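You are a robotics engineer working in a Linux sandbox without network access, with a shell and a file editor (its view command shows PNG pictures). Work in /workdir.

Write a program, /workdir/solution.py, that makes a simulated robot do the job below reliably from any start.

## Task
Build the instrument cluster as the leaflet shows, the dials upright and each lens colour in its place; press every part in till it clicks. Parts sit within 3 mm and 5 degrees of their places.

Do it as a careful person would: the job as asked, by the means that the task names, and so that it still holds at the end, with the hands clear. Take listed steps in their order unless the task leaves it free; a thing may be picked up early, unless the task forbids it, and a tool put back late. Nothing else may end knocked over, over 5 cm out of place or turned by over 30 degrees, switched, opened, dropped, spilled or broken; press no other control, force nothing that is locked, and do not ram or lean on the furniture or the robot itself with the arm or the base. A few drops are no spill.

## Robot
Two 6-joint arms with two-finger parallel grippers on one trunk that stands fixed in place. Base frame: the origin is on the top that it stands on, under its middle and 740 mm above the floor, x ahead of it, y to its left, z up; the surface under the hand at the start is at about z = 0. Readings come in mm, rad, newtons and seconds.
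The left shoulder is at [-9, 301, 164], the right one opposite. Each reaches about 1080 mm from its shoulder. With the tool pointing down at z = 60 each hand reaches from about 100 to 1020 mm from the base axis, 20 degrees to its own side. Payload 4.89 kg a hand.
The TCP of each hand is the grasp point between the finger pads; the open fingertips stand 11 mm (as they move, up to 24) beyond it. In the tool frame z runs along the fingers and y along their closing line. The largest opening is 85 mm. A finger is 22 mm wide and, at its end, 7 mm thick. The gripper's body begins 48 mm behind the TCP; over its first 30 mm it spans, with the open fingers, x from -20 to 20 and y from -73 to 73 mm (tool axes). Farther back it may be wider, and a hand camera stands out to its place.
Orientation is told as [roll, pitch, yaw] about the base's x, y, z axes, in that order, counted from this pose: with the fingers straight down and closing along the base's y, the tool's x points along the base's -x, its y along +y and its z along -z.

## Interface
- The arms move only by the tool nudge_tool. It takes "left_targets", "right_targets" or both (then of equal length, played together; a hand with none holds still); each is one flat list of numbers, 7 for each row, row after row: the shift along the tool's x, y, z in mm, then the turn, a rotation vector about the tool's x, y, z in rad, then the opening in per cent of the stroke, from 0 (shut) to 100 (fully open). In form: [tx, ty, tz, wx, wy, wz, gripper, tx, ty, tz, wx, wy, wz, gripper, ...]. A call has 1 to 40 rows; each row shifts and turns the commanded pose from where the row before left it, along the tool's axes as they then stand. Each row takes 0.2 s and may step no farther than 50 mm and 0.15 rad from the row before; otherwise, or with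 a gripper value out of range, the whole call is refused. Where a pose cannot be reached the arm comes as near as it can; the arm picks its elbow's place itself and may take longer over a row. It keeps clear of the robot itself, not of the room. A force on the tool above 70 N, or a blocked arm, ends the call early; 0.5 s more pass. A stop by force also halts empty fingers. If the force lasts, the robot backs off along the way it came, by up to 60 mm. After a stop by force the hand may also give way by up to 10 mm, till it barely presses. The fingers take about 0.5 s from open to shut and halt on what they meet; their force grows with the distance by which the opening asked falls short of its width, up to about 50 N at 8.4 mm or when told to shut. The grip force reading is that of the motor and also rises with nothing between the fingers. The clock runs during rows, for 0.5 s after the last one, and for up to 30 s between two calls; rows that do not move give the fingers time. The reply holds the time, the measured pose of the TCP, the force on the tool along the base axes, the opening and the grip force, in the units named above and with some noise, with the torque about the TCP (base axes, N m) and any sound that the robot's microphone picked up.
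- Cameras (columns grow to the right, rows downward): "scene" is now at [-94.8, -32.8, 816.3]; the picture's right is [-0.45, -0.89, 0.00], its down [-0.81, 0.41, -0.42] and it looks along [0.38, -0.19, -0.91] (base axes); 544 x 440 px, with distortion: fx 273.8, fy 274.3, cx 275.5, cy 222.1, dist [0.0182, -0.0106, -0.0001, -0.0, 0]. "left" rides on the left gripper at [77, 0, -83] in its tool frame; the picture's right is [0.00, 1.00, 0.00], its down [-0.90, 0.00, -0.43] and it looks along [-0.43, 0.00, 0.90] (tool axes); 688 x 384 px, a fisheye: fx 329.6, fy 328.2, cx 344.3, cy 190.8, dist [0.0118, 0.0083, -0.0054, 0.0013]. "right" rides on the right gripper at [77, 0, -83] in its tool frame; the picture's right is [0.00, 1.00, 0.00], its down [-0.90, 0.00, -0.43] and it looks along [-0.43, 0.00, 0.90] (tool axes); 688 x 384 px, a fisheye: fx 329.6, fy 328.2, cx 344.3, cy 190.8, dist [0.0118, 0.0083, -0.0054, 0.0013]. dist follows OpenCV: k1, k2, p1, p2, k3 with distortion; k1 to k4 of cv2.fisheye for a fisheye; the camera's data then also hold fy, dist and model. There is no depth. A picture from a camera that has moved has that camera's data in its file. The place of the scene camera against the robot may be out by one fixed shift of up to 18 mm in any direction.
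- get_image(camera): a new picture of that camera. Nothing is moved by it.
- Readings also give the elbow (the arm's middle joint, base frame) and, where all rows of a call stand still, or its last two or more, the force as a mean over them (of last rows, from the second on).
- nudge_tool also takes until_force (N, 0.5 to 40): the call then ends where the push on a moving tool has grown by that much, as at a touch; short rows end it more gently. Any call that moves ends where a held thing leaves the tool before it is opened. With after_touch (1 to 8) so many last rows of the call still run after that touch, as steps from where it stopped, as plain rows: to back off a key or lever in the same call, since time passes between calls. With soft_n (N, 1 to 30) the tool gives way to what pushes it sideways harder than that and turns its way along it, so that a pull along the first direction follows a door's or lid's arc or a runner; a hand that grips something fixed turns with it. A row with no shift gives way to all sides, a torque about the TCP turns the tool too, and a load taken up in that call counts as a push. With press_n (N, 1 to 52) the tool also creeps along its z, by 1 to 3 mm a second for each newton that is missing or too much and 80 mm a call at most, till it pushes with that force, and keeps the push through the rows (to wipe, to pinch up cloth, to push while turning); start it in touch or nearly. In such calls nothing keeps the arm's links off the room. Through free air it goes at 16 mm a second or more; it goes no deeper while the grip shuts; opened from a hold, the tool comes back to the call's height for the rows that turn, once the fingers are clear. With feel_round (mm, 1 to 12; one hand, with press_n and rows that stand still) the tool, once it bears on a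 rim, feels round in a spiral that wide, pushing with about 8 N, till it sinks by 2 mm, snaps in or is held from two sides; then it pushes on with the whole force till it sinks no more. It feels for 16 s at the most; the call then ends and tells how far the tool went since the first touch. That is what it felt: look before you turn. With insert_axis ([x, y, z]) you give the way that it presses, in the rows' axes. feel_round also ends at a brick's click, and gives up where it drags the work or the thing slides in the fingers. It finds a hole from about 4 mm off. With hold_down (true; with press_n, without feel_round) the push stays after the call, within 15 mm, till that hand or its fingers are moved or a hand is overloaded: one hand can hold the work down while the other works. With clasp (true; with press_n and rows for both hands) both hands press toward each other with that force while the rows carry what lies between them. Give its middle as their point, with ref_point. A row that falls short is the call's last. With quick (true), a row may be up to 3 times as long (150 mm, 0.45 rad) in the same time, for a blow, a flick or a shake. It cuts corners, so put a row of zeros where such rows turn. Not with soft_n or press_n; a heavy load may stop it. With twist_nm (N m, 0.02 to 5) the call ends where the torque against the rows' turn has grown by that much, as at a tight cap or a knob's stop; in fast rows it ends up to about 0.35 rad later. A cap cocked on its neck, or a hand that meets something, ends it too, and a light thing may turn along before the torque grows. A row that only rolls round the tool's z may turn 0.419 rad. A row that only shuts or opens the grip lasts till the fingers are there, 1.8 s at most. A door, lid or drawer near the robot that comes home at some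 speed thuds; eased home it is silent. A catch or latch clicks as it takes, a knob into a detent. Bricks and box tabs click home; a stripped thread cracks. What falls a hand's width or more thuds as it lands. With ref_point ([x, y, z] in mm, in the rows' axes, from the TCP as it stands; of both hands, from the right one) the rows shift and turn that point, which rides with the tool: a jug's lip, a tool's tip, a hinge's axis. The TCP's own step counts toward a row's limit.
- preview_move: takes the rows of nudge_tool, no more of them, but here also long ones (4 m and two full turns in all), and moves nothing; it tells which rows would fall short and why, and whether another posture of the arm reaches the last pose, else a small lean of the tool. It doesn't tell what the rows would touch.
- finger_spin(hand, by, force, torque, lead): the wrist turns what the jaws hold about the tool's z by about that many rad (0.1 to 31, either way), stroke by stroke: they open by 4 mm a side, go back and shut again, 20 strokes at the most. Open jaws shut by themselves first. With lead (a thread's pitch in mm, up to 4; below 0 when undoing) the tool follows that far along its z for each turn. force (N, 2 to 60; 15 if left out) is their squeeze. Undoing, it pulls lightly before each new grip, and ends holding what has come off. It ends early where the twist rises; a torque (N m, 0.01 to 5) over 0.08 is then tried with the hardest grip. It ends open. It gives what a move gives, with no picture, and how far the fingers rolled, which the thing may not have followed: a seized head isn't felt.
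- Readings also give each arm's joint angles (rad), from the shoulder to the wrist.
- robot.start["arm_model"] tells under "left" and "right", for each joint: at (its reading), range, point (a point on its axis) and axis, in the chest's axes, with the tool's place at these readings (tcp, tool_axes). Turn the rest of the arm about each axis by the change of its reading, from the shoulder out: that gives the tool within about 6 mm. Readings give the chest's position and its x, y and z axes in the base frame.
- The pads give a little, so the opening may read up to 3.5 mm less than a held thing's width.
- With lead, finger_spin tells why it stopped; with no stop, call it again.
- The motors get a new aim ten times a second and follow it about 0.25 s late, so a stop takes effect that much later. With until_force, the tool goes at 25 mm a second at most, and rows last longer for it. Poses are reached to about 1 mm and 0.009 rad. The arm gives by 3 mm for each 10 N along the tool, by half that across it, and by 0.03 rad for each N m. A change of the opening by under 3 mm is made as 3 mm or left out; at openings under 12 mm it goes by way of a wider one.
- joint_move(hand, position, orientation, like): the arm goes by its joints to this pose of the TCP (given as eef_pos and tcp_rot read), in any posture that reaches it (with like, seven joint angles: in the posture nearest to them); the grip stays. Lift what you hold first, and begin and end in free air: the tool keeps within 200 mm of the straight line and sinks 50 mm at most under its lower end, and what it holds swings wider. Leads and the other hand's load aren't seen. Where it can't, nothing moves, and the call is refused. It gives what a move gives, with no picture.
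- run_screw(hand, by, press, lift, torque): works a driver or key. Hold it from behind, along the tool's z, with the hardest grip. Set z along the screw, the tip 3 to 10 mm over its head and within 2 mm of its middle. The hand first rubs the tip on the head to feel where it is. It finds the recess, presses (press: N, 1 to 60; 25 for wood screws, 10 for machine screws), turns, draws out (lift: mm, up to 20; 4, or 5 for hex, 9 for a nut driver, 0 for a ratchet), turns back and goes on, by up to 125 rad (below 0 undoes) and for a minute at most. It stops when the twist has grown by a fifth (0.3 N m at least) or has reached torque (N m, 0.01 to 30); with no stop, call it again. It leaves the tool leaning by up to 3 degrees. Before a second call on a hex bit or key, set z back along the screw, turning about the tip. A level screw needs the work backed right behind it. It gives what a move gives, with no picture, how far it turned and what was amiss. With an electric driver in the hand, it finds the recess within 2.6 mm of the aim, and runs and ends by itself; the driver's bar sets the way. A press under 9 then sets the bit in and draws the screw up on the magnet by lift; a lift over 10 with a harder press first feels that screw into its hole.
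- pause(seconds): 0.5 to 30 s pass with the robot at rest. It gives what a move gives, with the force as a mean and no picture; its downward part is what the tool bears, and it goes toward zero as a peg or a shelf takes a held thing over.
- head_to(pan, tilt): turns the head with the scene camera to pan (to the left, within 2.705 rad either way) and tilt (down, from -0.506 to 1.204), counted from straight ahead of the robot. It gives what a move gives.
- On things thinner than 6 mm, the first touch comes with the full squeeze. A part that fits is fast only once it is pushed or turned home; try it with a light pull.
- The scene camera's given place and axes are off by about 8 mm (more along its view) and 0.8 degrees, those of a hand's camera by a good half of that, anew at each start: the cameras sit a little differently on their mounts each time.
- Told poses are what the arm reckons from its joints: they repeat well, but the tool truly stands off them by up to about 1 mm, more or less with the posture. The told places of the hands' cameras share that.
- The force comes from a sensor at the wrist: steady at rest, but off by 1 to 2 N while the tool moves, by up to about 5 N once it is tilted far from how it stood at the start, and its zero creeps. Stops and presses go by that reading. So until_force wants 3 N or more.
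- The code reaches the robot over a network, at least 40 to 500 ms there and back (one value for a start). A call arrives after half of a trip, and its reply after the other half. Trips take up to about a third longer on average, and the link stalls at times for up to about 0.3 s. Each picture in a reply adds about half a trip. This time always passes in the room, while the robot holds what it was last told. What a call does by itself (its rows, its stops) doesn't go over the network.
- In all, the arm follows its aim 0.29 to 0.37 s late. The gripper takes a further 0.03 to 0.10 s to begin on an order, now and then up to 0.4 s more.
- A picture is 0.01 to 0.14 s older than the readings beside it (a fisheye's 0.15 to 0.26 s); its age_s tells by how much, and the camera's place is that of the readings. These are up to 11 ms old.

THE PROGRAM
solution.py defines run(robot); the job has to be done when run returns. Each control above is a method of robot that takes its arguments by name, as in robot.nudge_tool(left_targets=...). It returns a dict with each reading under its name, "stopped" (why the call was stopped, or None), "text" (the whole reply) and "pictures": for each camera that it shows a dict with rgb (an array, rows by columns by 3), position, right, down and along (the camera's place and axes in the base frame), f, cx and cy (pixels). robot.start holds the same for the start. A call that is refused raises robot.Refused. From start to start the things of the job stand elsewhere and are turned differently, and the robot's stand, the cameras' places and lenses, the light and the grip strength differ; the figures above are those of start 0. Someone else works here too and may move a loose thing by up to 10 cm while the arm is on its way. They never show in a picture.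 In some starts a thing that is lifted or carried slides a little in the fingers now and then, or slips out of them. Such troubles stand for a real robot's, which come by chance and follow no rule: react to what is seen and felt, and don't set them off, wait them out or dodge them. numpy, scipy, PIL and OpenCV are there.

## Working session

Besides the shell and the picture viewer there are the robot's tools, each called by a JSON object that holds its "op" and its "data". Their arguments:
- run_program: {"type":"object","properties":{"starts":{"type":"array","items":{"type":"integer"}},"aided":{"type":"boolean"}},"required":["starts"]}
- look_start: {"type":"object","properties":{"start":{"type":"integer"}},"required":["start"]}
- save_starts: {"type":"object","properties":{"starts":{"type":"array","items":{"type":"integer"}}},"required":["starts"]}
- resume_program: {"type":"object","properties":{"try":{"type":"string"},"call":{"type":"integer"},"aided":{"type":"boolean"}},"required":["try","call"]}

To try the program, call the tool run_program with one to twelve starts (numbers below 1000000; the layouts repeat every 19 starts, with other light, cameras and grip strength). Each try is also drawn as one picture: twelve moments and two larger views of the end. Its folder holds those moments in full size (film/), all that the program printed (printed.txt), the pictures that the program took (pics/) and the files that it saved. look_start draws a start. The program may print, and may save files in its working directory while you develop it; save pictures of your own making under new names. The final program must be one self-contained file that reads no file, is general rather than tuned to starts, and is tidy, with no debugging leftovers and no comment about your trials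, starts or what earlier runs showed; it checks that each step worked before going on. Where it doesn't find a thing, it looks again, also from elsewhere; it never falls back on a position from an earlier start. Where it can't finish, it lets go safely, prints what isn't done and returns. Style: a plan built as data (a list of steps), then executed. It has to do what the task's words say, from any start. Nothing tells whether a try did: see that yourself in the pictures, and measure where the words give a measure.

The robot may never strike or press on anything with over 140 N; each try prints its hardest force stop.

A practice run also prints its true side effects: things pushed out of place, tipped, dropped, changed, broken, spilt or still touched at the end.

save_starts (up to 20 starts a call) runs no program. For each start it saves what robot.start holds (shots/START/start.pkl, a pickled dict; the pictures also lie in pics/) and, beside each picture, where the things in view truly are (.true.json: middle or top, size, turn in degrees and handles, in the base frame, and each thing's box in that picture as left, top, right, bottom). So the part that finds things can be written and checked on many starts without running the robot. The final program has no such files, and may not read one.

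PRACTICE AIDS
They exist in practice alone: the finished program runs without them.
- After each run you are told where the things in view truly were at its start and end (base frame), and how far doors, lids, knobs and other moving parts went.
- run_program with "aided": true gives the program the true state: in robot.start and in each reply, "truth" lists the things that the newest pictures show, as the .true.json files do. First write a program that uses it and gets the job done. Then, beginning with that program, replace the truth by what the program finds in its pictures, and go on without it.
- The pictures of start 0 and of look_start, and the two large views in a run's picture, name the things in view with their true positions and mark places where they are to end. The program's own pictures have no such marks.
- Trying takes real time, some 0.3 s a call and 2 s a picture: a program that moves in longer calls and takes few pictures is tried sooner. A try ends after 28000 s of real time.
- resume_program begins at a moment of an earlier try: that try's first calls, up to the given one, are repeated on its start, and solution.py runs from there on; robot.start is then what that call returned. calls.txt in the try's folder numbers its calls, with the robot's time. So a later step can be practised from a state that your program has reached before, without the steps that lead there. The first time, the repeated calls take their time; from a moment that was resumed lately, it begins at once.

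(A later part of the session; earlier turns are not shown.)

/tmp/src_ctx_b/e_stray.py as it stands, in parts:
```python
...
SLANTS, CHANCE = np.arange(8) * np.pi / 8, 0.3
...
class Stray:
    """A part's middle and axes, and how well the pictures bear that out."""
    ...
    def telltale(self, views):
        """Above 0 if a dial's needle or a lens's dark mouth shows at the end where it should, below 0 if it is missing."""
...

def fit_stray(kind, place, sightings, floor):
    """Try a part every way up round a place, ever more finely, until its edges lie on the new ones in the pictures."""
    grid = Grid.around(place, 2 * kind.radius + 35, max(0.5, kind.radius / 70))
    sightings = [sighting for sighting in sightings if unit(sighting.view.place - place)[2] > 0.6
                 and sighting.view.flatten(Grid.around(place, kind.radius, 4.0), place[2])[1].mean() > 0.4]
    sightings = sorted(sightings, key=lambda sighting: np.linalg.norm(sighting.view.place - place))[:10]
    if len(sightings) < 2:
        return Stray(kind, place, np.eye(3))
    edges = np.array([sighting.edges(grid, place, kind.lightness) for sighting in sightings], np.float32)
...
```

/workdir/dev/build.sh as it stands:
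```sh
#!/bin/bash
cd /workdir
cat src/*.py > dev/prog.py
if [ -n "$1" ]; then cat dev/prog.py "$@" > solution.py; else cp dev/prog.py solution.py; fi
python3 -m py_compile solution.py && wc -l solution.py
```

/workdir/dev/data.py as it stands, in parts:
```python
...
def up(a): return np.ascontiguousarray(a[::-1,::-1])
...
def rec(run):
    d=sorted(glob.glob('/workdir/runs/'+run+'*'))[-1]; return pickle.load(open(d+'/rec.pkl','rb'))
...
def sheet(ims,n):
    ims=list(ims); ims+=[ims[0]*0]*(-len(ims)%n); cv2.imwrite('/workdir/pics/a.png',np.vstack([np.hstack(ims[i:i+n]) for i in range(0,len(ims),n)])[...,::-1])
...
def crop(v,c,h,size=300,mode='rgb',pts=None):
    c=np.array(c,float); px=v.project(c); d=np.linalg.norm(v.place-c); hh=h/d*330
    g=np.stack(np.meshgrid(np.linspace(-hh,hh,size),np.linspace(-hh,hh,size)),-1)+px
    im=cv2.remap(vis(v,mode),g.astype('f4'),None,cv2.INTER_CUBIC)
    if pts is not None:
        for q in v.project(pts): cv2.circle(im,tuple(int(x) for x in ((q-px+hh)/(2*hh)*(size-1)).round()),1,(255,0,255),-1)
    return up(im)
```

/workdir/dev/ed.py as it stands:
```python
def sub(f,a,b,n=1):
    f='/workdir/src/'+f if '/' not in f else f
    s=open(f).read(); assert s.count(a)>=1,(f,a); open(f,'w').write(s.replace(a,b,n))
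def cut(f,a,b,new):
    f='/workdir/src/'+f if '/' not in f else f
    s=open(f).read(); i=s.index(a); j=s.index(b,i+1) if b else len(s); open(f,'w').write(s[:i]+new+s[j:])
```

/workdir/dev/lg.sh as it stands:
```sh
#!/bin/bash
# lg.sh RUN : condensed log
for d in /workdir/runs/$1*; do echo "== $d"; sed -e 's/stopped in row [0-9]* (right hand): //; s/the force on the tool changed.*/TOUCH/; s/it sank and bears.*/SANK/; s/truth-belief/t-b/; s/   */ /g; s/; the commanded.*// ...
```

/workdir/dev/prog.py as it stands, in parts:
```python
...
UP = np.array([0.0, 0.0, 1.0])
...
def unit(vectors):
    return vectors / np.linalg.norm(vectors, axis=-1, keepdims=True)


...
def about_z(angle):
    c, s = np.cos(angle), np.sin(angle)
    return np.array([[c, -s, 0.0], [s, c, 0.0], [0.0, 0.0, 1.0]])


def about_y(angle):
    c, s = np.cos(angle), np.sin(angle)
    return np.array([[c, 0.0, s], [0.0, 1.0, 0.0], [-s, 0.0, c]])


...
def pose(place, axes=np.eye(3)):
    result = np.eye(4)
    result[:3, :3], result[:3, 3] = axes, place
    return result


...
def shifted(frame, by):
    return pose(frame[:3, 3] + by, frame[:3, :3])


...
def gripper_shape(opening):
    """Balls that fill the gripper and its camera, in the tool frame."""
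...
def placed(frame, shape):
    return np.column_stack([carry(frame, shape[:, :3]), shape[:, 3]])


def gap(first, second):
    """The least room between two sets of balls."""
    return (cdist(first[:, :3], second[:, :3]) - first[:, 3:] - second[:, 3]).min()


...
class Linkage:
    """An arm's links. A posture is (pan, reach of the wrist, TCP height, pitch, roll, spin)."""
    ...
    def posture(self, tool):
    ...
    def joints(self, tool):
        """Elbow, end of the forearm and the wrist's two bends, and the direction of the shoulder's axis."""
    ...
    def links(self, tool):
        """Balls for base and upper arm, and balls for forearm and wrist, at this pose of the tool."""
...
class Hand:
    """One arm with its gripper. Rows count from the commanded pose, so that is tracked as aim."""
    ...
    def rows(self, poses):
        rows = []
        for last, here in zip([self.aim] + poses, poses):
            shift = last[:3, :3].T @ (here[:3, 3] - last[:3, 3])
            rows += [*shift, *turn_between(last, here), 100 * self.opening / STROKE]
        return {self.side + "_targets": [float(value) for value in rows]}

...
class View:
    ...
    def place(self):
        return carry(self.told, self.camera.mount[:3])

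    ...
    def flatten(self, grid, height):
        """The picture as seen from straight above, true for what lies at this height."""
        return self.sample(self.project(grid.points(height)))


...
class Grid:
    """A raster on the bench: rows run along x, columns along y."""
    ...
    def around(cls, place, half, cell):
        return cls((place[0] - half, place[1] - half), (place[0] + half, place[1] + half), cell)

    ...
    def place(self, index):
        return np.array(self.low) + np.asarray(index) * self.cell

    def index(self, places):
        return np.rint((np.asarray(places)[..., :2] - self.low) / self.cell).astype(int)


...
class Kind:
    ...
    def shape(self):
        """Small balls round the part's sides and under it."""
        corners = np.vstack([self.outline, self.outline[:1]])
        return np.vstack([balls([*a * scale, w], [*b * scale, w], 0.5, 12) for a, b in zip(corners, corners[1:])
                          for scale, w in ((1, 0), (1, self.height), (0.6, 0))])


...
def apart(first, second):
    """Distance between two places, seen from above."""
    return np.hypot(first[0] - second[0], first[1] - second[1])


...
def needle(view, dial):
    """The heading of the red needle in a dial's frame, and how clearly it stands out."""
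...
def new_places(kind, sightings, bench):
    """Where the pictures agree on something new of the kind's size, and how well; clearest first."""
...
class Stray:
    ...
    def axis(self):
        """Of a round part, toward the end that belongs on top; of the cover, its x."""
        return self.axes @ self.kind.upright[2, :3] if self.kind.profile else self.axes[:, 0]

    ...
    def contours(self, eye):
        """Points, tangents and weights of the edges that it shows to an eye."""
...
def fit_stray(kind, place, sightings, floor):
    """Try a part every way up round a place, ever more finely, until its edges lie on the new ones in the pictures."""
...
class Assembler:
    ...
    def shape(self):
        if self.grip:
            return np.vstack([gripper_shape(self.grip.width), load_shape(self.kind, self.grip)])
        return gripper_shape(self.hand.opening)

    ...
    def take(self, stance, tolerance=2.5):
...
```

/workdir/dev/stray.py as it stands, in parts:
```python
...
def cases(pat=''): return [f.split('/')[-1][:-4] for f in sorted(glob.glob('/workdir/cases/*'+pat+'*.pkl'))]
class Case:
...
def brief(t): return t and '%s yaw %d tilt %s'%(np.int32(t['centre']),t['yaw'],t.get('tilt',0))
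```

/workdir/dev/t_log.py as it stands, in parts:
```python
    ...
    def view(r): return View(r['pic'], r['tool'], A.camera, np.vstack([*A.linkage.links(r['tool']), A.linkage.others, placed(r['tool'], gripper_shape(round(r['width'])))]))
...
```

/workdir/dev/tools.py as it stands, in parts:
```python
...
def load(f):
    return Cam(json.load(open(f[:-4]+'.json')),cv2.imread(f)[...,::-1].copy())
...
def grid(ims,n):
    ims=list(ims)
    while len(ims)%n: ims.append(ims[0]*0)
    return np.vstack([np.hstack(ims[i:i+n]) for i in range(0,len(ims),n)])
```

```bash
cd /workdir; dev/lg.sh 047_start103 | sed -n '/socket 1/,$p' | head -24 | cut -c1-200; dev/lg.sh 047_start95 | sed -n '/STEP cover/,$p' | grep -v "Not done" | head -60 | cut -c1-200
```

```text
 208 404 STEP bulb socket 1
 209 404 preview: right hand would fall short: row 29 (row 29: the arm would meet the robot's body; short by 39.0 mm and 0.0 rad; no clear posture r
 210 404 preview: right hand would fall short: row 29 (row 29: the arm would meet the robot's body; short by 39.0 mm and 0.0 rad; no clear posture r
   (3 previews)
 215 416 take at [ 250 -333 1] DRAG[ 3. 12. 0.] az72 lean0.30 w0 fit0 edge0 room5.0 free40 score 0.98
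 219 424 {'press_n': 8} [ 251.2 -329.7 37.8] F [ 0. -2. 7.] w 0.0 [] 
 220 426 {'press_n': 8} [ 254.1 -318.7 35.4] F [ 0. -2. 7.] w 0.0 [] 
 227 435 preview: right hand would fall short: row 7 (row 7: the arm would meet the robot's body; short by 40.0 mm and 0.0 rad; no clear posture rea
 228 435 preview: right hand would fall short: row 7 (row 7: the arm would meet the robot's body; short by 40.0 mm and 0.0 rad; no clear posture rea
   (3 previews)
 233 444 take at [ 251 -333 1] DRAG[ 3. 12. 0.] az-104 lean-0.30 w0 fit0 edge0 room5.0 free40 score 0.95
 237 452 {'press_n': 8} [ 250.6 -329.9 37.8] F [-0. -2. 10.] w 0.0 [] 
 238 454 {'press_n': 8} [ 252.9 -318.9 35.5] F [ 0. -1. 5.] w 0.0 [] 
 245 463 preview: right hand would fall short: row 7 (row 7: the arm would meet the robot's body; short by 36.0 mm and 0.0 rad; no clear posture rea
 246 463 preview: right hand would fall short: row 7 (row 7: the arm would meet the robot's body; short by 36.0 mm and 0.0 rad; no clear posture rea
   (3 previews)
 251 473 take at [ 250 -333 1] DRAG[ 3. 12. 0.] az88 lean0.45 w0 fit0 edge0 room5.0 free40 score 0.84
 255 481 {'press_n': 8} [ 252.6 -326.7 38.1] F [-0. -2. 10.] w 0.0 [] 
 256 483 {'press_n': 8} [ 254.5 -315.8 34. ] F [ 1. -1. -0.] w 0.0 [] 
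 262 492 take at [ 255 -336 1] az-12 lean0.15 w24 fit0 edge0 room5.0 free25 score 0.85
 266 500 gripped 24.1
 267 500 preview: right hand would fall short: row 1 (row 1: the arm would meet the robot's body; short by 28.0 mm and 0.0 rad; another posture of t
 268 500 preview: right hand would fall short: row 1, 2 (row 1: the arm would meet the robot's body; short by 52.0 mm and 0.0 rad; another posture o
   (36 previews)
 284 625 STEP cover the housing
 288 631 take at [ 224 -412 1] az3 lean0.30 w20 fit0 edge0 room4.6 free40 score 0.78
 292 641 gripped 21.6
 294 644 {} [ 307.5 -437.9 78.3] F [-0. 1. 0.] w 0.0 [] the held thing left the tool
 294 644 SAY The cover for the housing: the held thing left the tool
 295 646 LOCATE cover cpu 59
 295 646 SEARCH cover
 372 779 preview: right hand would fall short: row 7, 8, 9, 10, 11, 12 (row 7: the arm would meet the robot's body; short by 9.0 mm and 0.035 rad; n
 373 779 preview: right hand would fall short: row 7, 8, 9, 10, 11, 12 (row 7: the arm would meet the robot's body; short by 9.0 mm and 0.035 rad; n
   (6 previews)
 389 804 LOCATED cover [ 294.1 -395. 25.9] axis [ 0.87 -0.49 -0.03] tilt 0 score 6.9 TRUE {'centre': [294.0, -396.0, 25.0], 'yaw': -119.0, 'tilt': 3, 'foot_top_z': [-1.0, 51.0]} cpu 87
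 389 804 RETRIEVED cover False
 393 814 take at [ 296 -397 1] az-29 lean0.00 w35 fit1 edge0 room5.0 free40 score 0.72
 397 825 gripped 35.3
 402 838 {'until_force': 5} [ 305.4 -211.3 66. ] F [0. 0. 1.] w 35.3 [] TOUCH
 402 838 lowered at [ 289 -205 22] az0 lean0.00 w35 fit1 edge0 room2.3 free40 miss [ 0.5 -0.3 -0.3]
 403 844 {'press_n': 48, 'feel_round': 4} [ 310.4 -219.6 65.7] F [6. 5. 5.] w 35.3 [] 
 404 848 {'press_n': 52} [ 310.7 -219.2 65.2] F [-4. 1. 51.] w 35.3 [] 
 405 850 release miss [ 5.7 -8.5 -0.8] F [7. 4. 8.]
 413 863 {'until_force': 5} [ 304.4 -211.2 75.1] F [1. 1. 2.] w 0.0 [] TOUCH
 413 863 lowered at [ 289 -205 22] DRAG[0. 0. 0.] az15 lean0.00 w0 fit0 edge0 room5.0 free40 miss [-0.3 -0.4 3.6]
 414 866 {'press_n': 52} [ 305.2 -211.1 74.1] F [-12. -4. 53.] w 0.0 [] 
 417 871 {'until_force': 5} [ 303.3 -211.3 75.3] F [0. 0. 1.] w 0.0 [] TOUCH
 418 873 PRESS_HOME cover False
 418 873 SAY The cover for the housing: it did not click.
 419 875 LOCATE cover cpu 90
 448 926 LOCATED cover [ 295.6 -212.3 45.8] axis [ 1. -0.03 -0.07] tilt 0 score 4.5 TRUE {'centre': [296.0, -213.0, 45.0], 'yaw': -91.0, 'tilt': 5, 'foot_top_z': [17.0, 72.0]} cpu 93
 450 935 rescue at [ 296 -212 26] az88 lean0.00 w50 fit0 edge0 room0.4 free40
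 460 952 gripped 50.8
 462 956 {} [ 311.4 -282.7 98. ] F [0. 2. 1.] w 0.0 [] the held thing left the tool
 462 956 SAY The cover for the housing: the held thing left the tool
 463 957 LOCATE cover cpu 94
 463 957 SEARCH cover
 560 1129 SAY The cover for the housing: it is not to be found.
 561 1134 SURVEY
 598 1180 SAY The cover for the housing: it is not to be seen.
 599 1201 LOCATE cover cpu 141
 599 1201 SEARCH cover
 696 1366 SAY The cover for the housing: it is not to be found.
 697 1371 SURVEY
 734 1417 SAY The cover for the housing: it is not to be seen.
 735 1437 LOCATE cover cpu 181
 735 1437 SEARCH cover
 832 1603 SAY The cover for the housing: it is not to be found.
 833 1608 SURVEY
 870 1655 SAY The cover for the housing: it is not to be seen.
 871 1673 LOCATE cover cpu 220
 871 1673 SEARCH cover
 968 1842 SAY The cover for the housing: it is not to be found.
 969 1846 SAY Stopped: the cover would not go into the housing.
 970 1849 SAY calls 970 clock 1848.8 cpu 244
```

```bash
cd /workdir; grep -n "preview" runs/047_start103/log.txt | sed -n '1p;10,13p' | cut -c1-220; dev/lg.sh 047_start103 | sed -n '/socket 1/,$p' | sed -n 25,34p | cut -c1-200; cd dev; cat > /tmp/v.py <<'EOF'
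import sys; sys.path.insert(0,'/workdir/dev')
from data import *
R=rec('047_start103'); ims=[]
for r in R:
    if 210<r['n']<265: ims.append(up(np.asarray(r['pic']['rgb']))[:, 144:544]); print(r['n'],r['tool'][:3,3].round())
sheet(ims[:4],4)
EOF
python /tmp/v.py
```

```text
51: 209   404     preview: right hand would fall short: row 29 (row 29: the arm would meet the robot's body; short by 39.0 mm and 0.0 rad; no clear posture r
71: 267   500     preview: right hand would fall short: row 1 (row 1: the arm would meet the robot's body; short by 28.0 mm and 0.0 rad; another posture of t
72: 268   500     preview: right hand would fall short: row 1, 2 (row 1: the arm would meet the robot's body; short by 52.0 mm and 0.0 rad; another posture o
73: 269   500     preview: right hand would fall short: row 1, 2 (row 1: the arm would meet the robot's body; short by 112.0 mm and 0.0 rad; another posture 
74: 270   500     preview: right hand would fall short: row 1 (row 1: the arm would meet the robot's body; short by 28.0 mm and 0.0 rad; another posture of t
 302 500 SAY The bulb for socket 1: the hand cannot get there.
 304 508 preview: right hand would fall short: row 1 (row 1: the arm would meet the robot's body; short by 28.0 mm and 0.0 rad; another posture of t
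 305 508 preview: right hand would fall short: row 1, 2 (row 1: the arm would meet the robot's body; short by 52.0 mm and 0.0 rad; another posture o
   (36 previews)
 339 508 SAY The bulb for socket 1: the hand cannot get there.
 341 516 preview: right hand would fall short: row 1 (row 1: the arm would meet the robot's body; short by 28.0 mm and 0.0 rad; another posture of t
 342 516 preview: right hand would fall short: row 1, 2 (row 1: the arm would meet the robot's body; short by 52.0 mm and 0.0 rad; another posture o
   (36 previews)
 376 516 SAY The bulb for socket 1: the hand cannot get there.
 378 523 preview: right hand would fall short: row 1 (row 1: the arm would meet the robot's body; short by 28.0 mm and 0.0 rad; another posture of t
215 [ 253. -324.  108.]
226 [ 260. -323.   98.]
233 [ 252. -324.  108.]
244 [ 260. -323.   97.]
251 [ 251. -317.  106.]
262 [ 259. -324.   97.]
```

View /workdir/pics/a.png

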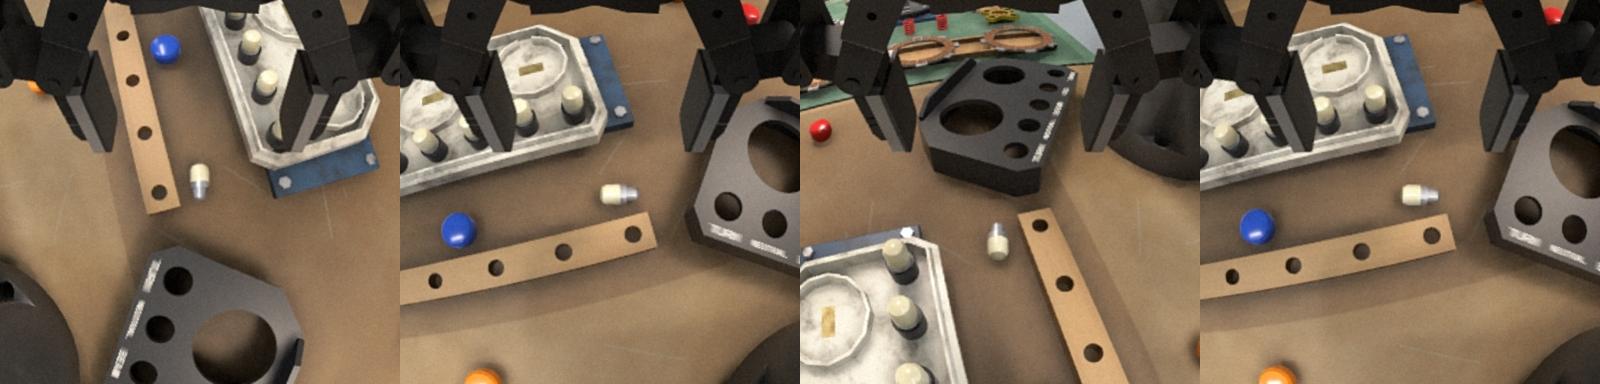

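```bash
cd /workdir; cat > /tmp/probe.py <<'EOF'


def run(robot):
    import pickle
    s = robot.start
    print('\n'.join(l for l in s['text'].split('\n') if l.startswith('right')))
    lk = Linkage(pickle.loads(START), 'right'); h = Hand(robot, 'right'); h.opening = 0.0
    def info(T):
        _, first, mid, wrist, _ = lk.joints(T); o = [np.linalg.norm(j - np.minimum(lk.shoulder, [np.inf, np.inf, j[2]])) for j in (first, wrist)]
        inner, outer = lk.links(T); hand = placed(T, gripper_shape(24))
        return 'first %.0f wrist %.0f gap %.0f zfirst %.0f post %s' % (*o, gap(inner, hand), first[2], lk.posture(T).round(2))
    print(info(h.pose))
    out = unit((h.pose[:3, 3] - lk.shoulder) * [1, 1, 0])
    for name, d in dict(up3=3*UP, up10=10*UP, up30=30*UP, down=-3*UP, out3=3*out, out10=10*out, out3up30=3*out+30*UP, out6up30=6*out+30*UP, out10up30=10*out+30*UP, in3=-3*out).items():
        T = shifted(h.pose, d)
        print(name, info(T)[:32], robot.preview_move(**h.rows([T]))['text'][:260].replace('\n', ' '))
EOF
python - <<'EOF'
import pickle
s=pickle.load(open('/workdir/shots/0/start.pkl','rb')); d={k:s[k] for k in ('arm_model','chest position','chest axes')}
open('/tmp/probe0.py','w').write('\nSTART = %r\n'%pickle.dumps(d))
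EOF
dev/build.sh /tmp/probe0.py /tmp/probe.py
```

```text
1836 solution.py
```

{"op": "resume_program", "data": {"try": "047_start103", "call": 266}}

```text
start 103: the program ran to its end; ended at 501 s after 10 calls; force stops 0; side effects: ic bulb2 is still touched; picture: runs/048_start103/film.png
truly, at the start (base frame, mm): warning bulb middle [450.0, -268.0, 6.0], turned -133.0 degrees; warning bulb middle [250.0, -333.0, 6.0], turned 77.0 degrees; warning bulb middle [329.0, -65.0, 6.0], turned -62.0 degrees; warning bulb middle [179.0, -308.0, 6.0], turned 164.0 degrees; speedometer middle [210.0, -85.0, 13.0], turned -179.0 degrees; fuel gauge middle [440.0, 12.0, 13.0], turned 13.0 degrees; cluster cover middle [211.0, -461.0, 20.0], turned -125.0 degrees; large bezel middle [110.0, -19.0, 7.0], turned 40.0 degrees; small bezel middle [414.0, -86.0, 7.0], turned 152.0 degrees; orange lens middle [153.0, -223.0, 8.0], turned -123.0 degrees; green lens middle [443.0, -379.0, 8.0], turned 109.0 degrees; blue lens middle [252.0, -229.0, 8.0], turned -13.0 degrees; red lens middle [383.0, -494.0, 8.0], turned -39.0 degrees; orange lens middle [422.0, -437.0, 8.0], turned 14.0 degrees; clutch spring middle [285.0, -741.0, 12.0], turned -90.0 degrees; clutch spring middle [337.0, -741.0, 12.0], turned -90.0 degrees
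truly, at the end (base frame, mm): warning bulb middle [307.0, -223.0, 32.0], turned 59.0 degrees; warning bulb middle [307.0, -255.0, 32.0], turned 59.0 degrees; warning bulb middle [255.0, -336.0, 6.0], turned -14.0 degrees; warning bulb middle [307.0, -319.0, 32.0], turned 59.0 degrees; warning bulb middle [307.0, -287.0, 32.0], turned 60.0 degrees; speedometer middle [210.0, -85.0, 13.0], turned -179.0 degrees; fuel gauge middle [440.0, 12.0, 13.0], turned 13.0 degrees; cluster cover middle [211.0, -461.0, 20.0], turned -125.0 degrees; large bezel middle [110.0, -19.0, 7.0], turned 40.0 degrees; small bezel middle [414.0, -86.0, 7.0], turned 152.0 degrees; orange lens middle [153.0, -223.0, 8.0], turned -123.0 degrees; green lens middle [443.0, -379.0, 8.0], turned 109.0 degrees; blue lens middle [252.0, -229.0, 8.0], turned -13.0 degrees; red lens middle [383.0, -494.0, 8.0], turned -39.0 degrees; orange lens middle [422.0, -437.0, 8.0], turned 14.0 degrees; friction plate middle [275.0, -635.0, 12.0], turned -90.0 degrees
right_eef_pos: [258.2, -336.9, 27.8]
right_tcp_rot: [0.002, 0.147, -0.225]
right_wrist_force: [-0.3, -0.7, 1.2]
right_mean force: [-0.42, -0.79, 1.1]
right_ft_torque: [0.1, -0.04, 0.0]
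right_grip_width: 24.1
right_finger_force: 56.3
right_joint angles: [-0.271, -0.443, 0.0, 2.759, 2.169, 1.576, -0.045]
right_elbow: [-114.1, -365.0, 548.1]
right joints allow a turn about the tool's z of: [2.967, -2.967]
first 158 wrist 265 gap 25 zfirst 282 post [-2.7000e-01  2.0439e+02  2.7800e+01 -1.5000e-01 -0.0000e+00 -4.0000e-02]
up3 first 160 wrist 266 gap 24 zfirs every row is in reach
up10 first 166 wrist 269 gap 23 zfirs every row is in reach
up30 first 182 wrist 278 gap 22 zfirs right hand would fall short: row 1 (row 1: the arm would meet the robot's body; short by 22.0 mm and 0.0 rad; another posture of the arm reaches the last pose)
down first 156 wrist 264 gap 26 zfirs every row is in reach
out3 first 161 wrist 268 gap 29 zfirs every row is in reach
out10 first 166 wrist 275 gap 37 zfirs every row is in reach
out3up30 first 184 wrist 281 gap 26 zfirs every row is in reach
out6up30 first 186 wrist 284 gap 30 zfirs every row is in reach
out10up30 first 189 wrist 287 gap 35 zfirs every row is in reach
in3 first 156 wrist 263 gap 22 zfirs every row is in reach
```

```bash
cd /workdir/dev; cat mkcases.py s1.py; ls ../cases | wc -l
```

```text
"""cut single search situations out of runs: python3 mkcases.py RUN"""
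from data import *
os.makedirs('/workdir/cases',exist_ok=True)
for d in sorted(glob.glob('/workdir/runs/'+sys.argv[1]+'*')):
    if not os.path.exists(d+'/loc.pkl') or not os.path.exists(d+'/rec.pkl'): continue
    Ls,R=pickle.load(open(d+'/loc.pkl','rb')),pickle.load(open(d+'/rec.pkl','rb')); ST=pickle.load(open(d+'/states.pkl','rb')); seen=[]
    if len(sys.argv)>2: R0=rec(sys.argv[2]); ST={**ST,**pickle.load(open(glob.glob('/workdir/runs/'+sys.argv[2]+'*')[0]+'/states.pkl','rb'))}
    else: R0=[]
    same=lambda a,b: np.linalg.norm(a[:3,3]-b[:3,3])<5 and np.linalg.norm(turn_between(a,b))<.05
    for i,S in enumerate(Ls):
        end=S.get('end',min([x['n'] for x in Ls[i+1:i+2]]+[S['n']+105])); now=[r for r in R if S['n']<r['n']<=end]; t={}
        for r in now:
            for x in things(r):
                if S['kind'] in x['name']: t[tuple(np.round(np.array(x['centre'])/6))]=x
        old=[f[:3,3] for n,f,_ in S['fixed']+S['loose'] if n==S['kind']]
        truth=max(t.values(),key=lambda x:min([apart(x['centre'],p) for p in old]+[999]),default=None)
        if truth is None or any(k==S['kind'] and np.linalg.norm(np.subtract(c,truth['centre']))<6 for k,c in seen): continue
        seen.append((S['kind'],truth['centre'])); pairs=[]; k=0
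        for tool,names,frames in S['memories']:
            o=[r for r in R0+R if np.allclose(r['tool'],tool)]
            if o and k<len(now) and same(now[k]['tool'],tool):
                n0=min(n for n in ST if n>=o[0]['n']); pairs.append(dict(now=now[k],before=o[0],fixed=frames,loose=ST[n0]['loose'])); k+=1
        S.update(pairs=pairs,close=[r for r in now[k:] if r['width']>80],truth=truth); name='%s_%s_%02d'%(d.split('/')[-1][:3],d.split('start')[1],i)
        pickle.dump(S,open('/workdir/cases/'+name+'.pkl','wb')); print(name,S['kind'],len(pairs),len(S['close']),truth['centre'],truth['yaw'],truth.get('tilt'),truth['foot_top_z'],'housing',S['fixed'][0][1][:2,3].round())
from stray import *
names=[n for p in (sys.argv[1:] or ['']) for n in cases(p)]; ims=[]
for n in names:
    c=Case(n); pl=[np.r_[a,b] for a,b in new_places(c.kind,c.sightings,c.bench)]; t1=time.time()
    k=min(range(len(pl)),key=lambda i:apart(pl[i],c.at)) if pl else None
    s=pl and fit_stray(c.kind,pl[k][:3],c.sightings+c.near,c.bench.floor); t2=time.time()
    o=[fit_stray(c.kind,p[:3],c.sightings,c.bench.floor) for i,p in enumerate(pl[:2])] if 'FALSE' in os.environ else []
    print(n[2:],c.kind.name[:8],'r%s'%k,' '.join('%.2f'%p[3] for p in pl[:3]),s and '%s t%d/%d sc%.1f tell%.1f'%((s.middle-c.at).round().astype(int),np.degrees(np.arccos(s.axis[2])) if c.kind.profile else np.degrees(np.arctan2(*s.axis[1::-1])),c.truth.get('tilt'),s.score,s.telltale(c.close)),['%.1f'%x.score for x in o if x],'%.0fs'%(t2-t1),flush=True)
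    if s:
        for v in (c.close+[x.view for x in c.sightings])[:2]: ims.append(crop(v,c.at,c.kind.radius*1.7,160,pts=s.contours(v.place)[0]))
sheet(ims,8)
41
```

View /workdir/runs/047_start95/film.png

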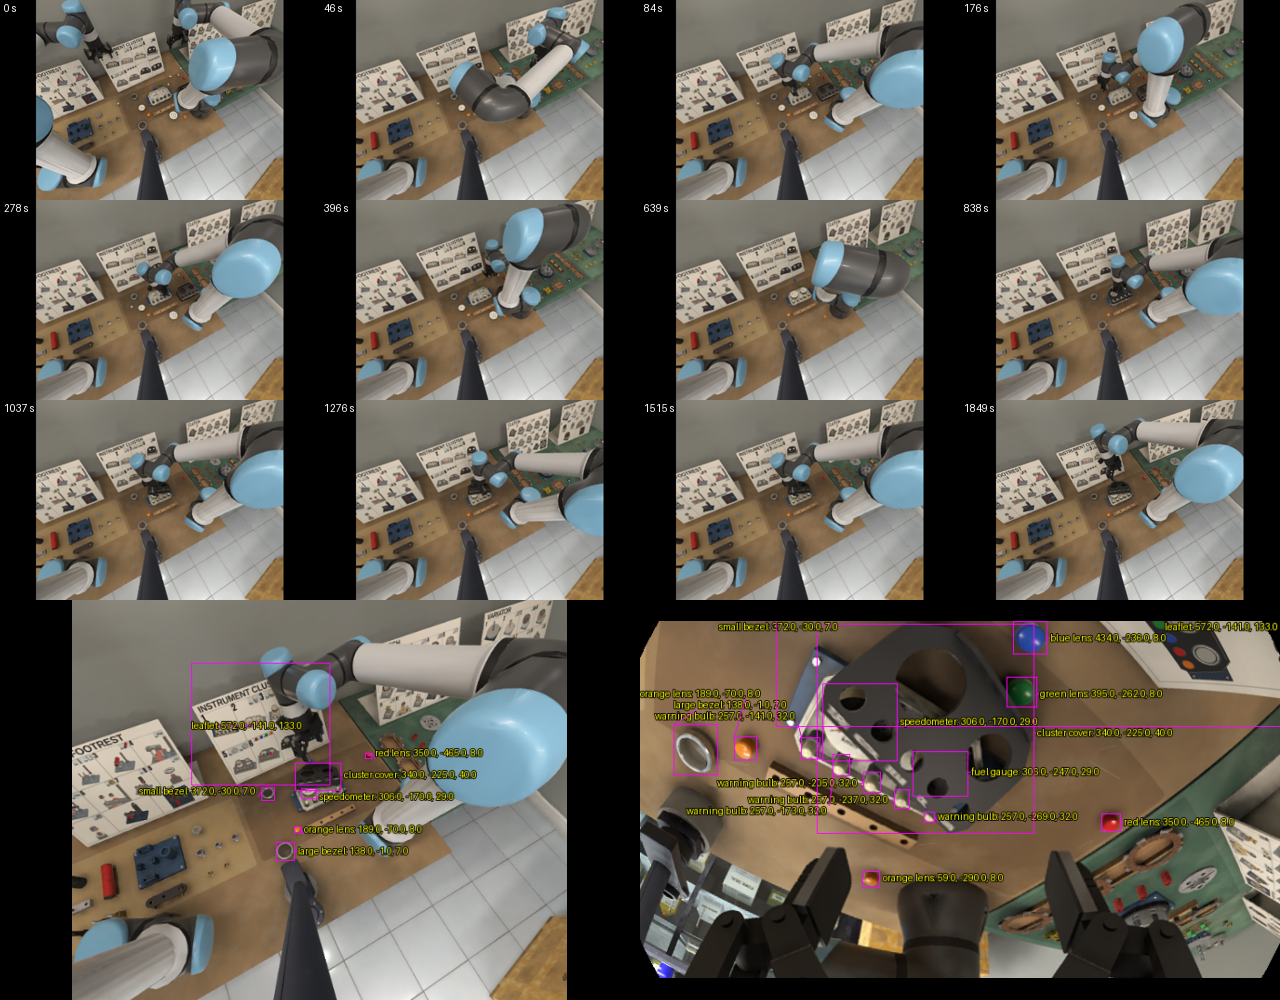

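```bash
cd /workdir/dev; ./build.sh; cat stray.py; python mkcases.py 047_start95; python mkcases.py 045_start88; ls ../cases; python s1.py 047 045
```

```text
1818 solution.py
"""offline replay of search situations"""
from data import *
import time
K={k.name:k for k in LOOSE_KINDS+[HOUSING,RACK]}
def cases(pat=''): return [f.split('/')[-1][:-4] for f in sorted(glob.glob('/workdir/cases/*'+pat+'*.pkl'))]
class Case:
    def __init__(s,name):
        S=pickle.load(open('/workdir/cases/'+name+'.pkl','rb')); s.name=name; s.kind=K[S['kind']]; cam=Camera(); cam.mount,cam.tints=S['cam']
        b=s.bench=Bench(); de=lambda ps:[Part(K[n],f,sc) for n,f,sc in ps]; b.floor=S['floor']; b.fixed,b.loose=de(S['fixed']),de(S['loose']); b.heap_up(S['heights'].astype(float))
        mk=lambda r: mkview(r['tool'],r['pic'],cam,85)
        s.again=[(mk(p['now']),mk(p['before']).bared(de(p['loose'])),[q for q in b.fixed if any(np.allclose(q.frame,f) for f in p['fixed'])]) for p in S['pairs']]
        s.truth=S['truth']; s.at=np.array(s.truth['centre'],float); s.known=b.fixed+b.loose
        s.close=[v for v in map(mk,S['close']) if np.linalg.norm(v.project(s.at)-[344,191])<90]
        s.sightings=[Sighting(v,[p for p in s.known if p not in f],o) for v,o,f in s.again]; s.near=[Sighting(v,b.loose) for v in s.close]
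def brief(t): return t and '%s yaw %d tilt %s'%(np.int32(t['centre']),t['yaw'],t.get('tilt',0))
047_95_00 cover 18 4 [294.0, -396.0, 25.0] -119.0 3 [-1.0, 51.0] housing [ 289. -205.]
047_95_01 cover 0 7 [296.0, -213.0, 45.0] -91.0 5 [17.0, 72.0] housing [ 289. -205.]
047_95_02 cover 18 7 [340.0, -225.0, 40.0] -109.0 24 [0.0, 80.0] housing [ 289. -205.]
045_88_00 speedometer 18 6 [139.0, 15.0, 13.0] 124.0 0 [0.0, 26.0] housing [ 288. -205.]
045_88_01 cover 18 6 [253.0, -69.0, 35.0] -106.0 9 [-1.0, 71.0] housing [ 288. -205.]
045_88_02 cover 0 5 [321.0, 21.0, 20.0] -60.0 0 [0.0, 40.0] housing [ 288. -205.]
035_85_00.pkl
037_20_00.pkl
037_20_01.pkl
037_20_07.pkl
037_20_12.pkl
037_20_13.pkl
037_20_18.pkl
037_20_23.pkl
037_20_24.pkl
037_20_25.pkl
037_20_26.pkl
037_20_27.pkl
037_20_28.pkl
037_20_29.pkl
037_20_30.pkl
037_20_31.pkl
037_21_00.pkl
037_21_01.pkl
037_21_02.pkl
037_21_03.pkl
037_21_04.pkl
037_21_10.pkl
037_21_11.pkl
037_25_00.pkl
037_25_04.pkl
037_25_05.pkl
037_25_06.pkl
037_25_07.pkl
037_25_08.pkl
037_25_09.pkl
037_25_10.pkl
037_25_11.pkl
037_26_00.pkl
037_26_01.pkl
037_26_02.pkl
037_26_03.pkl
044_86_00.pkl
044_86_01.pkl
044_86_04.pkl
044_86_05.pkl
044_86_06.pkl
045_88_00.pkl
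045_88_01.pkl
045_88_02.pkl
047_95_00.pkl
047_95_01.pkl
047_95_02.pklTraceback (most recent call last):
  File "/workdir/dev/s1.py", line 8, in <module>
    print(n[2:],c.kind.name[:8],'r%s'%k,' '.join('%.2f'%p[3] for p in pl[:3]),s and '%s t%d/%d sc%.1f tell%.1f'%((s.middle-c.at).round().astype(int),np.degrees(np.arccos(s.axis[2])) if c.kind.profile else np.degrees(np.arctan2(*s.axis[1::-1])),c.truth.get('tilt'),s.score,s.telltale(c.close)),['%.1f'%x.score for x in o if x],'%.0fs'%(t2-t1),flush=True)
                                                                                                                                                                                                                                                                                ~~~~~~~~~~^^^^^^^^^
  File "/workdir/dev/prog.py", line 1022, in telltale
    [mouth(view) / 0.08 for view, cosine in facing if cosine < -0.5])
     ~~~~~^^^^^^
  File "/workdir/dev/prog.py", line 1017, in mouth
    for radius in (self.kind.mouth + 0.8, self.kind.mouth - 1.6))
                   ~~~~~~~~~~~~~~~~^~~~~
TypeError: unsupported operand type(s) for +: 'NoneType' and 'float'
```

```bash
cd /workdir/dev; cat > s3.py <<'EOF'
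from stray import *
ims=[]
for n in [n for n in cases(sys.argv[1] if len(sys.argv)>1 else '')]:
    if pickle.load(open('/workdir/cases/'+n+'.pkl','rb'))['kind']!='cover': continue
    c=Case(n); pl=[np.r_[a,b] for a,b in new_places(c.kind,c.sightings,c.bench)] if c.sightings else [np.r_[c.at+[6,-5,-4],1]]; t1=time.time()
    print(n,brief(c.truth),[((p[:3]-c.at).round().astype(int).tolist(),round(p[3],2)) for p in pl[:3]],len(c.near))
    if not pl: continue
    p=min(pl,key=lambda p:apart(p,c.at))
    for S in ([c.sightings] if c.sightings else [])+[c.sightings+c.near]:
        t1=time.time(); s=fit_stray(c.kind,p[:3],S,c.bench.floor)
        print('    ',(s.middle-c.at).round(1),'yaw %d tilt %d sc %.1f  %.0fs'%(np.degrees(np.arctan2(*s.axis[1::-1]))-90,np.degrees(np.arccos(s.axes[2,2])),s.score,time.time()-t1),flush=True)
    for v in (c.close+[x.view for x in c.sightings])[:2]: ims.append(crop(v,c.at,c.kind.radius*1.2,260,pts=s.contours(v.place)[0]))
sheet(ims,6)
EOF
python s3.py
```

```text
037_20_07 [ 293 -414   45] yaw -94 tilt 3 [([4, -16, -24], np.float64(0.37))] 4
     [-0.9  0.   0.2] yaw -93 tilt 2 sc 3.0  2s
     [-0.5 -0.5 -3.1] yaw -95 tilt 3 sc 0.8  2s
045_88_01 [253 -69  35] yaw -106 tilt 9 [([-1, -19, 10], np.float64(0.3))] 6
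     [-1.5  0.5  3.1] yaw -104 tilt 7 sc 1.2  2s
     [-0.9  1.   1.7] yaw -105 tilt 7 sc 1.1  2s
045_88_02 [321  21  20] yaw -60 tilt 0 [([6, -5, -4], np.float64(1.0))] 5
     [-1.1 -0.3  1.1] yaw -60 tilt 0 sc 5.4  1s
047_95_00 [ 294 -396   25] yaw -119 tilt 3 [([-3, 2, -4], np.float64(0.36))] 4
     [0.5 1.  0.2] yaw -119 tilt 3 sc 6.1  3s
     [0.1 1.  0.9] yaw -119 tilt 2 sc 6.9  3s
047_95_01 [ 296 -213   45] yaw -91 tilt 5 [([6, -5, -4], np.float64(1.0))] 7
     [-0.2  0.3  1.2] yaw -91 tilt 5 sc 4.5  2s
047_95_02 [ 340 -225   40] yaw -109 tilt 24 [([5, -7, -19], np.float64(0.35))] 6
     [-8.9 18.5 -1.1] yaw -142 tilt 5 sc -2.6  3s
     [ -1.    1.5 -10.7] yaw -108 tilt 5 sc -4.0  3s
```

View /workdir/pics/a.png

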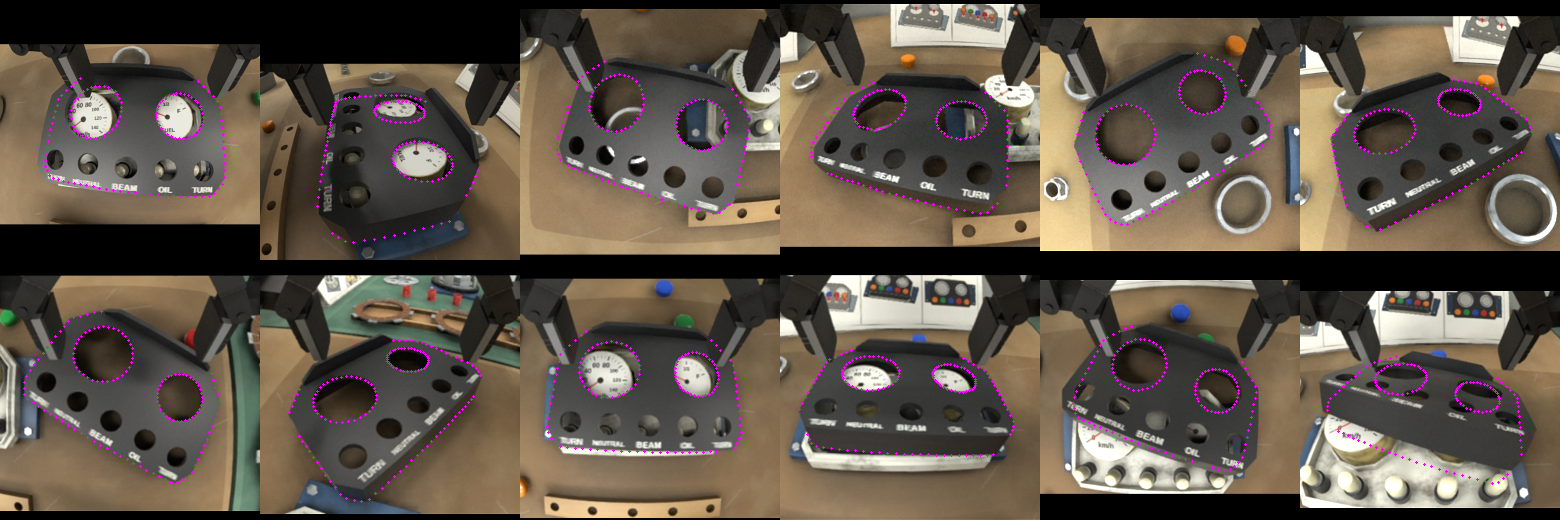

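```bash
cd /workdir/dev; python - <<'EOF'
from ed import *
cut('e_stray.py','def fit_stray(',None,'''class EdgeFit:
    """The new edges that pictures show round a place, flattened at its height, to rate a stray's pose against."""

    def __init__(self, kind, place, sightings, floor):
        self.place, self.floor, self.eyes = place, floor, [sighting.view.place for sighting in sightings]
        self.grid = Grid.around(place, 2 * kind.radius + 35, max(0.5, kind.radius / 70))
        self.edges = np.array([sighting.edges(self.grid, place, kind.lightness) for sighting in sightings], np.float32)

    def flat(self, eye, points):
        return eye[:2] + (points - eye)[..., :2] * (self.place[2] - eye[2]) / (points - eye)[..., 2:]

    def best_shifted(self, stray, shifts, edges):
        """The stray, scored, after that one of the shifts which lays its contours best on the edges."""
        totals, count, strides = 0.0, 0.0, [edges.shape[3], 1]
        for eye, seen in zip(self.eyes, edges):
            points, tangents, weights = stray.contours(eye)
            here = self.flat(eye, points)
            along = self.flat(eye, points + 0.1 * tangents) - here
            slants = np.rint(np.arctan2(along[:, 1], along[:, 0]) / SLANTS[1]).astype(int) % len(SLANTS)
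            cells = slants * seen[0].size + self.grid.index(here) @ strides
            moves = self.flat(eye, stray.middle + shifts) - self.flat(eye, stray.middle)
            moved = cells[:, None] + np.rint(moves / self.grid.cell).astype(int) @ strides
            totals, count = totals + np.float32(weights) @ seen.take(moved, mode="clip"), count + weights.sum()
        sunk = np.maximum(self.floor - 1.5 - stray.lowest - shifts[:, 2], 0)
        scores = totals / np.sqrt(count) - 0.5 * sunk
        return replace(stray, middle=stray.middle + shifts[scores.argmax()], score=scores.max())

    def improved(self, strays, turns, step, reach, keep):
        """The best few that differ from each other, of the strays after each turn and up to reach steps aside."""
        slack = 2 * round(0.6 * step / self.grid.cell - 0.2) + 1
        edges = ndimage.maximum_filter(self.edges, (1, 1, slack, slack))
        shifts = step * np.array(list(itertools.product(range(-reach, reach + 1), repeat=3)))
        rated = [self.best_shifted(replace(stray, axes=stray.axes @ turn), shifts, edges)
                 for stray in strays for turn in Rotation.from_rotvec(turns).as_matrix()]
        best = []
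        for stray in sorted(rated, key=lambda stray: -stray.score):
            if len(best) < keep and all(stray.axis @ other.axis < 0.9 for other in best):
                best.append(stray)
        return best


def fit_stray(kind, place, sightings, floor):
    """Try a part every way up round a place, ever more finely, until its edges lie on new ones in the pictures."""
    sightings = [sighting for sighting in sightings if unit(sighting.view.place - place)[2] > 0.6
                 and sighting.view.flatten(Grid.around(place, kind.radius, 4.0), place[2])[1].mean() > 0.4]
    sightings = sorted(sightings, key=lambda sighting: np.linalg.norm(sighting.view.place - place))[:10]
    if len(sightings) < 2:
        return Stray(kind, place, np.eye(3))
    coarse, upright = min(kind.radius / 8, 4.0), kind.upright[:3, :3]
    if kind.profile:
        attitudes = [about_z(yaw) @ about_y(tilt) @ upright for tilt in np.radians(range(0, 181, 18))
                     for yaw in np.linspace(0, 2 * np.pi, int(1 + 19 * np.sin(tilt)), endpoint=False)]
        nudges = np.array(list(itertools.product((-1, 0, 1), (-1, 0, 1), (0,)))) @ upright
        passes = [(0.15, coarse / 2, 2, 8), (0.08, 0.7, 2, 4), (0.04, 0.5, 2, 1)]
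    else:
        attitudes = [about_z(yaw) for yaw in np.radians(range(0, 360, 5))]
        nudges = np.array(list(itertools.product((-1, 0, 1), (-1, 0, 1), (-0.5, 0, 0.5))))
        passes = [(0.27, coarse, 4, 8), (0.14, coarse, 3, 6), (0.07, 2.5, 2, 4), (0.04, 1.2, 2, 2), (0.02, 0.6, 2, 1)]
    fit = EdgeFit(kind, place, sightings, floor)
    best = fit.improved([Stray(kind, place, axes) for axes in attitudes], np.zeros((1, 3)), coarse, 6, 16)
    for turn, step, reach, keep in passes:
        best = fit.improved(best, turn * nudges, step, reach, keep)
    views = [sighting.whole for sighting in sightings]
    stray = replace(best[0], views=views)
    if kind.needle or kind.mouth:
        flipped = replace(stray, axes=stray.axes @ about_y(np.pi))
        stray = max(stray, flipped, key=lambda either: either.telltale(views))
    if kind.needle:
        angle, _ = max((needle(view, stray) for view in views), key=lambda found: found[1])
        stray.axes = stray.axes @ about_z(angle - kind.needle)
    return stray
''')
EOF
./build.sh; python s3.py
```

```text
1842 solution.py
037_20_07 [ 293 -414   45] yaw -94 tilt 3 [([4, -16, -24], np.float64(0.37))] 4
     [-1.2  0.  -0.2] yaw -93 tilt 1 sc 3.4  4s
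     [-1.2  0.   0.4] yaw -93 tilt 2 sc 2.6  4s
045_88_01 [253 -69  35] yaw -106 tilt 9 [([-1, -19, 10], np.float64(0.3))] 6
     [-1.6  0.4  1.6] yaw -104 tilt 9 sc 4.7  4s
     [-1.6  0.4  0.4] yaw -105 tilt 9 sc 5.3  4s
045_88_02 [321  21  20] yaw -60 tilt 0 [([6, -5, -4], np.float64(1.0))] 5
     [-0.8  0.2  0.7] yaw -60 tilt 0 sc 5.9  2s
047_95_00 [ 294 -396   25] yaw -119 tilt 3 [([-3, 2, -4], np.float64(0.36))] 4
     [ 0.4  0.1 -0.1] yaw -119 tilt 3 sc 6.3  4s
     [0.4 0.7 1.1] yaw -119 tilt 3 sc 7.0  4s
047_95_01 [ 296 -213   45] yaw -91 tilt 5 [([6, -5, -4], np.float64(1.0))] 7
     [-0.1  1.1  0.6] yaw -90 tilt 5 sc 4.1  3s
047_95_02 [ 340 -225   40] yaw -109 tilt 24 [([5, -7, -19], np.float64(0.35))] 6
     [1.  1.  1.5] yaw -109 tilt 23 sc 5.3  4s
     [1.  1.  2.1] yaw -109 tilt 24 sc 4.4  4s
```

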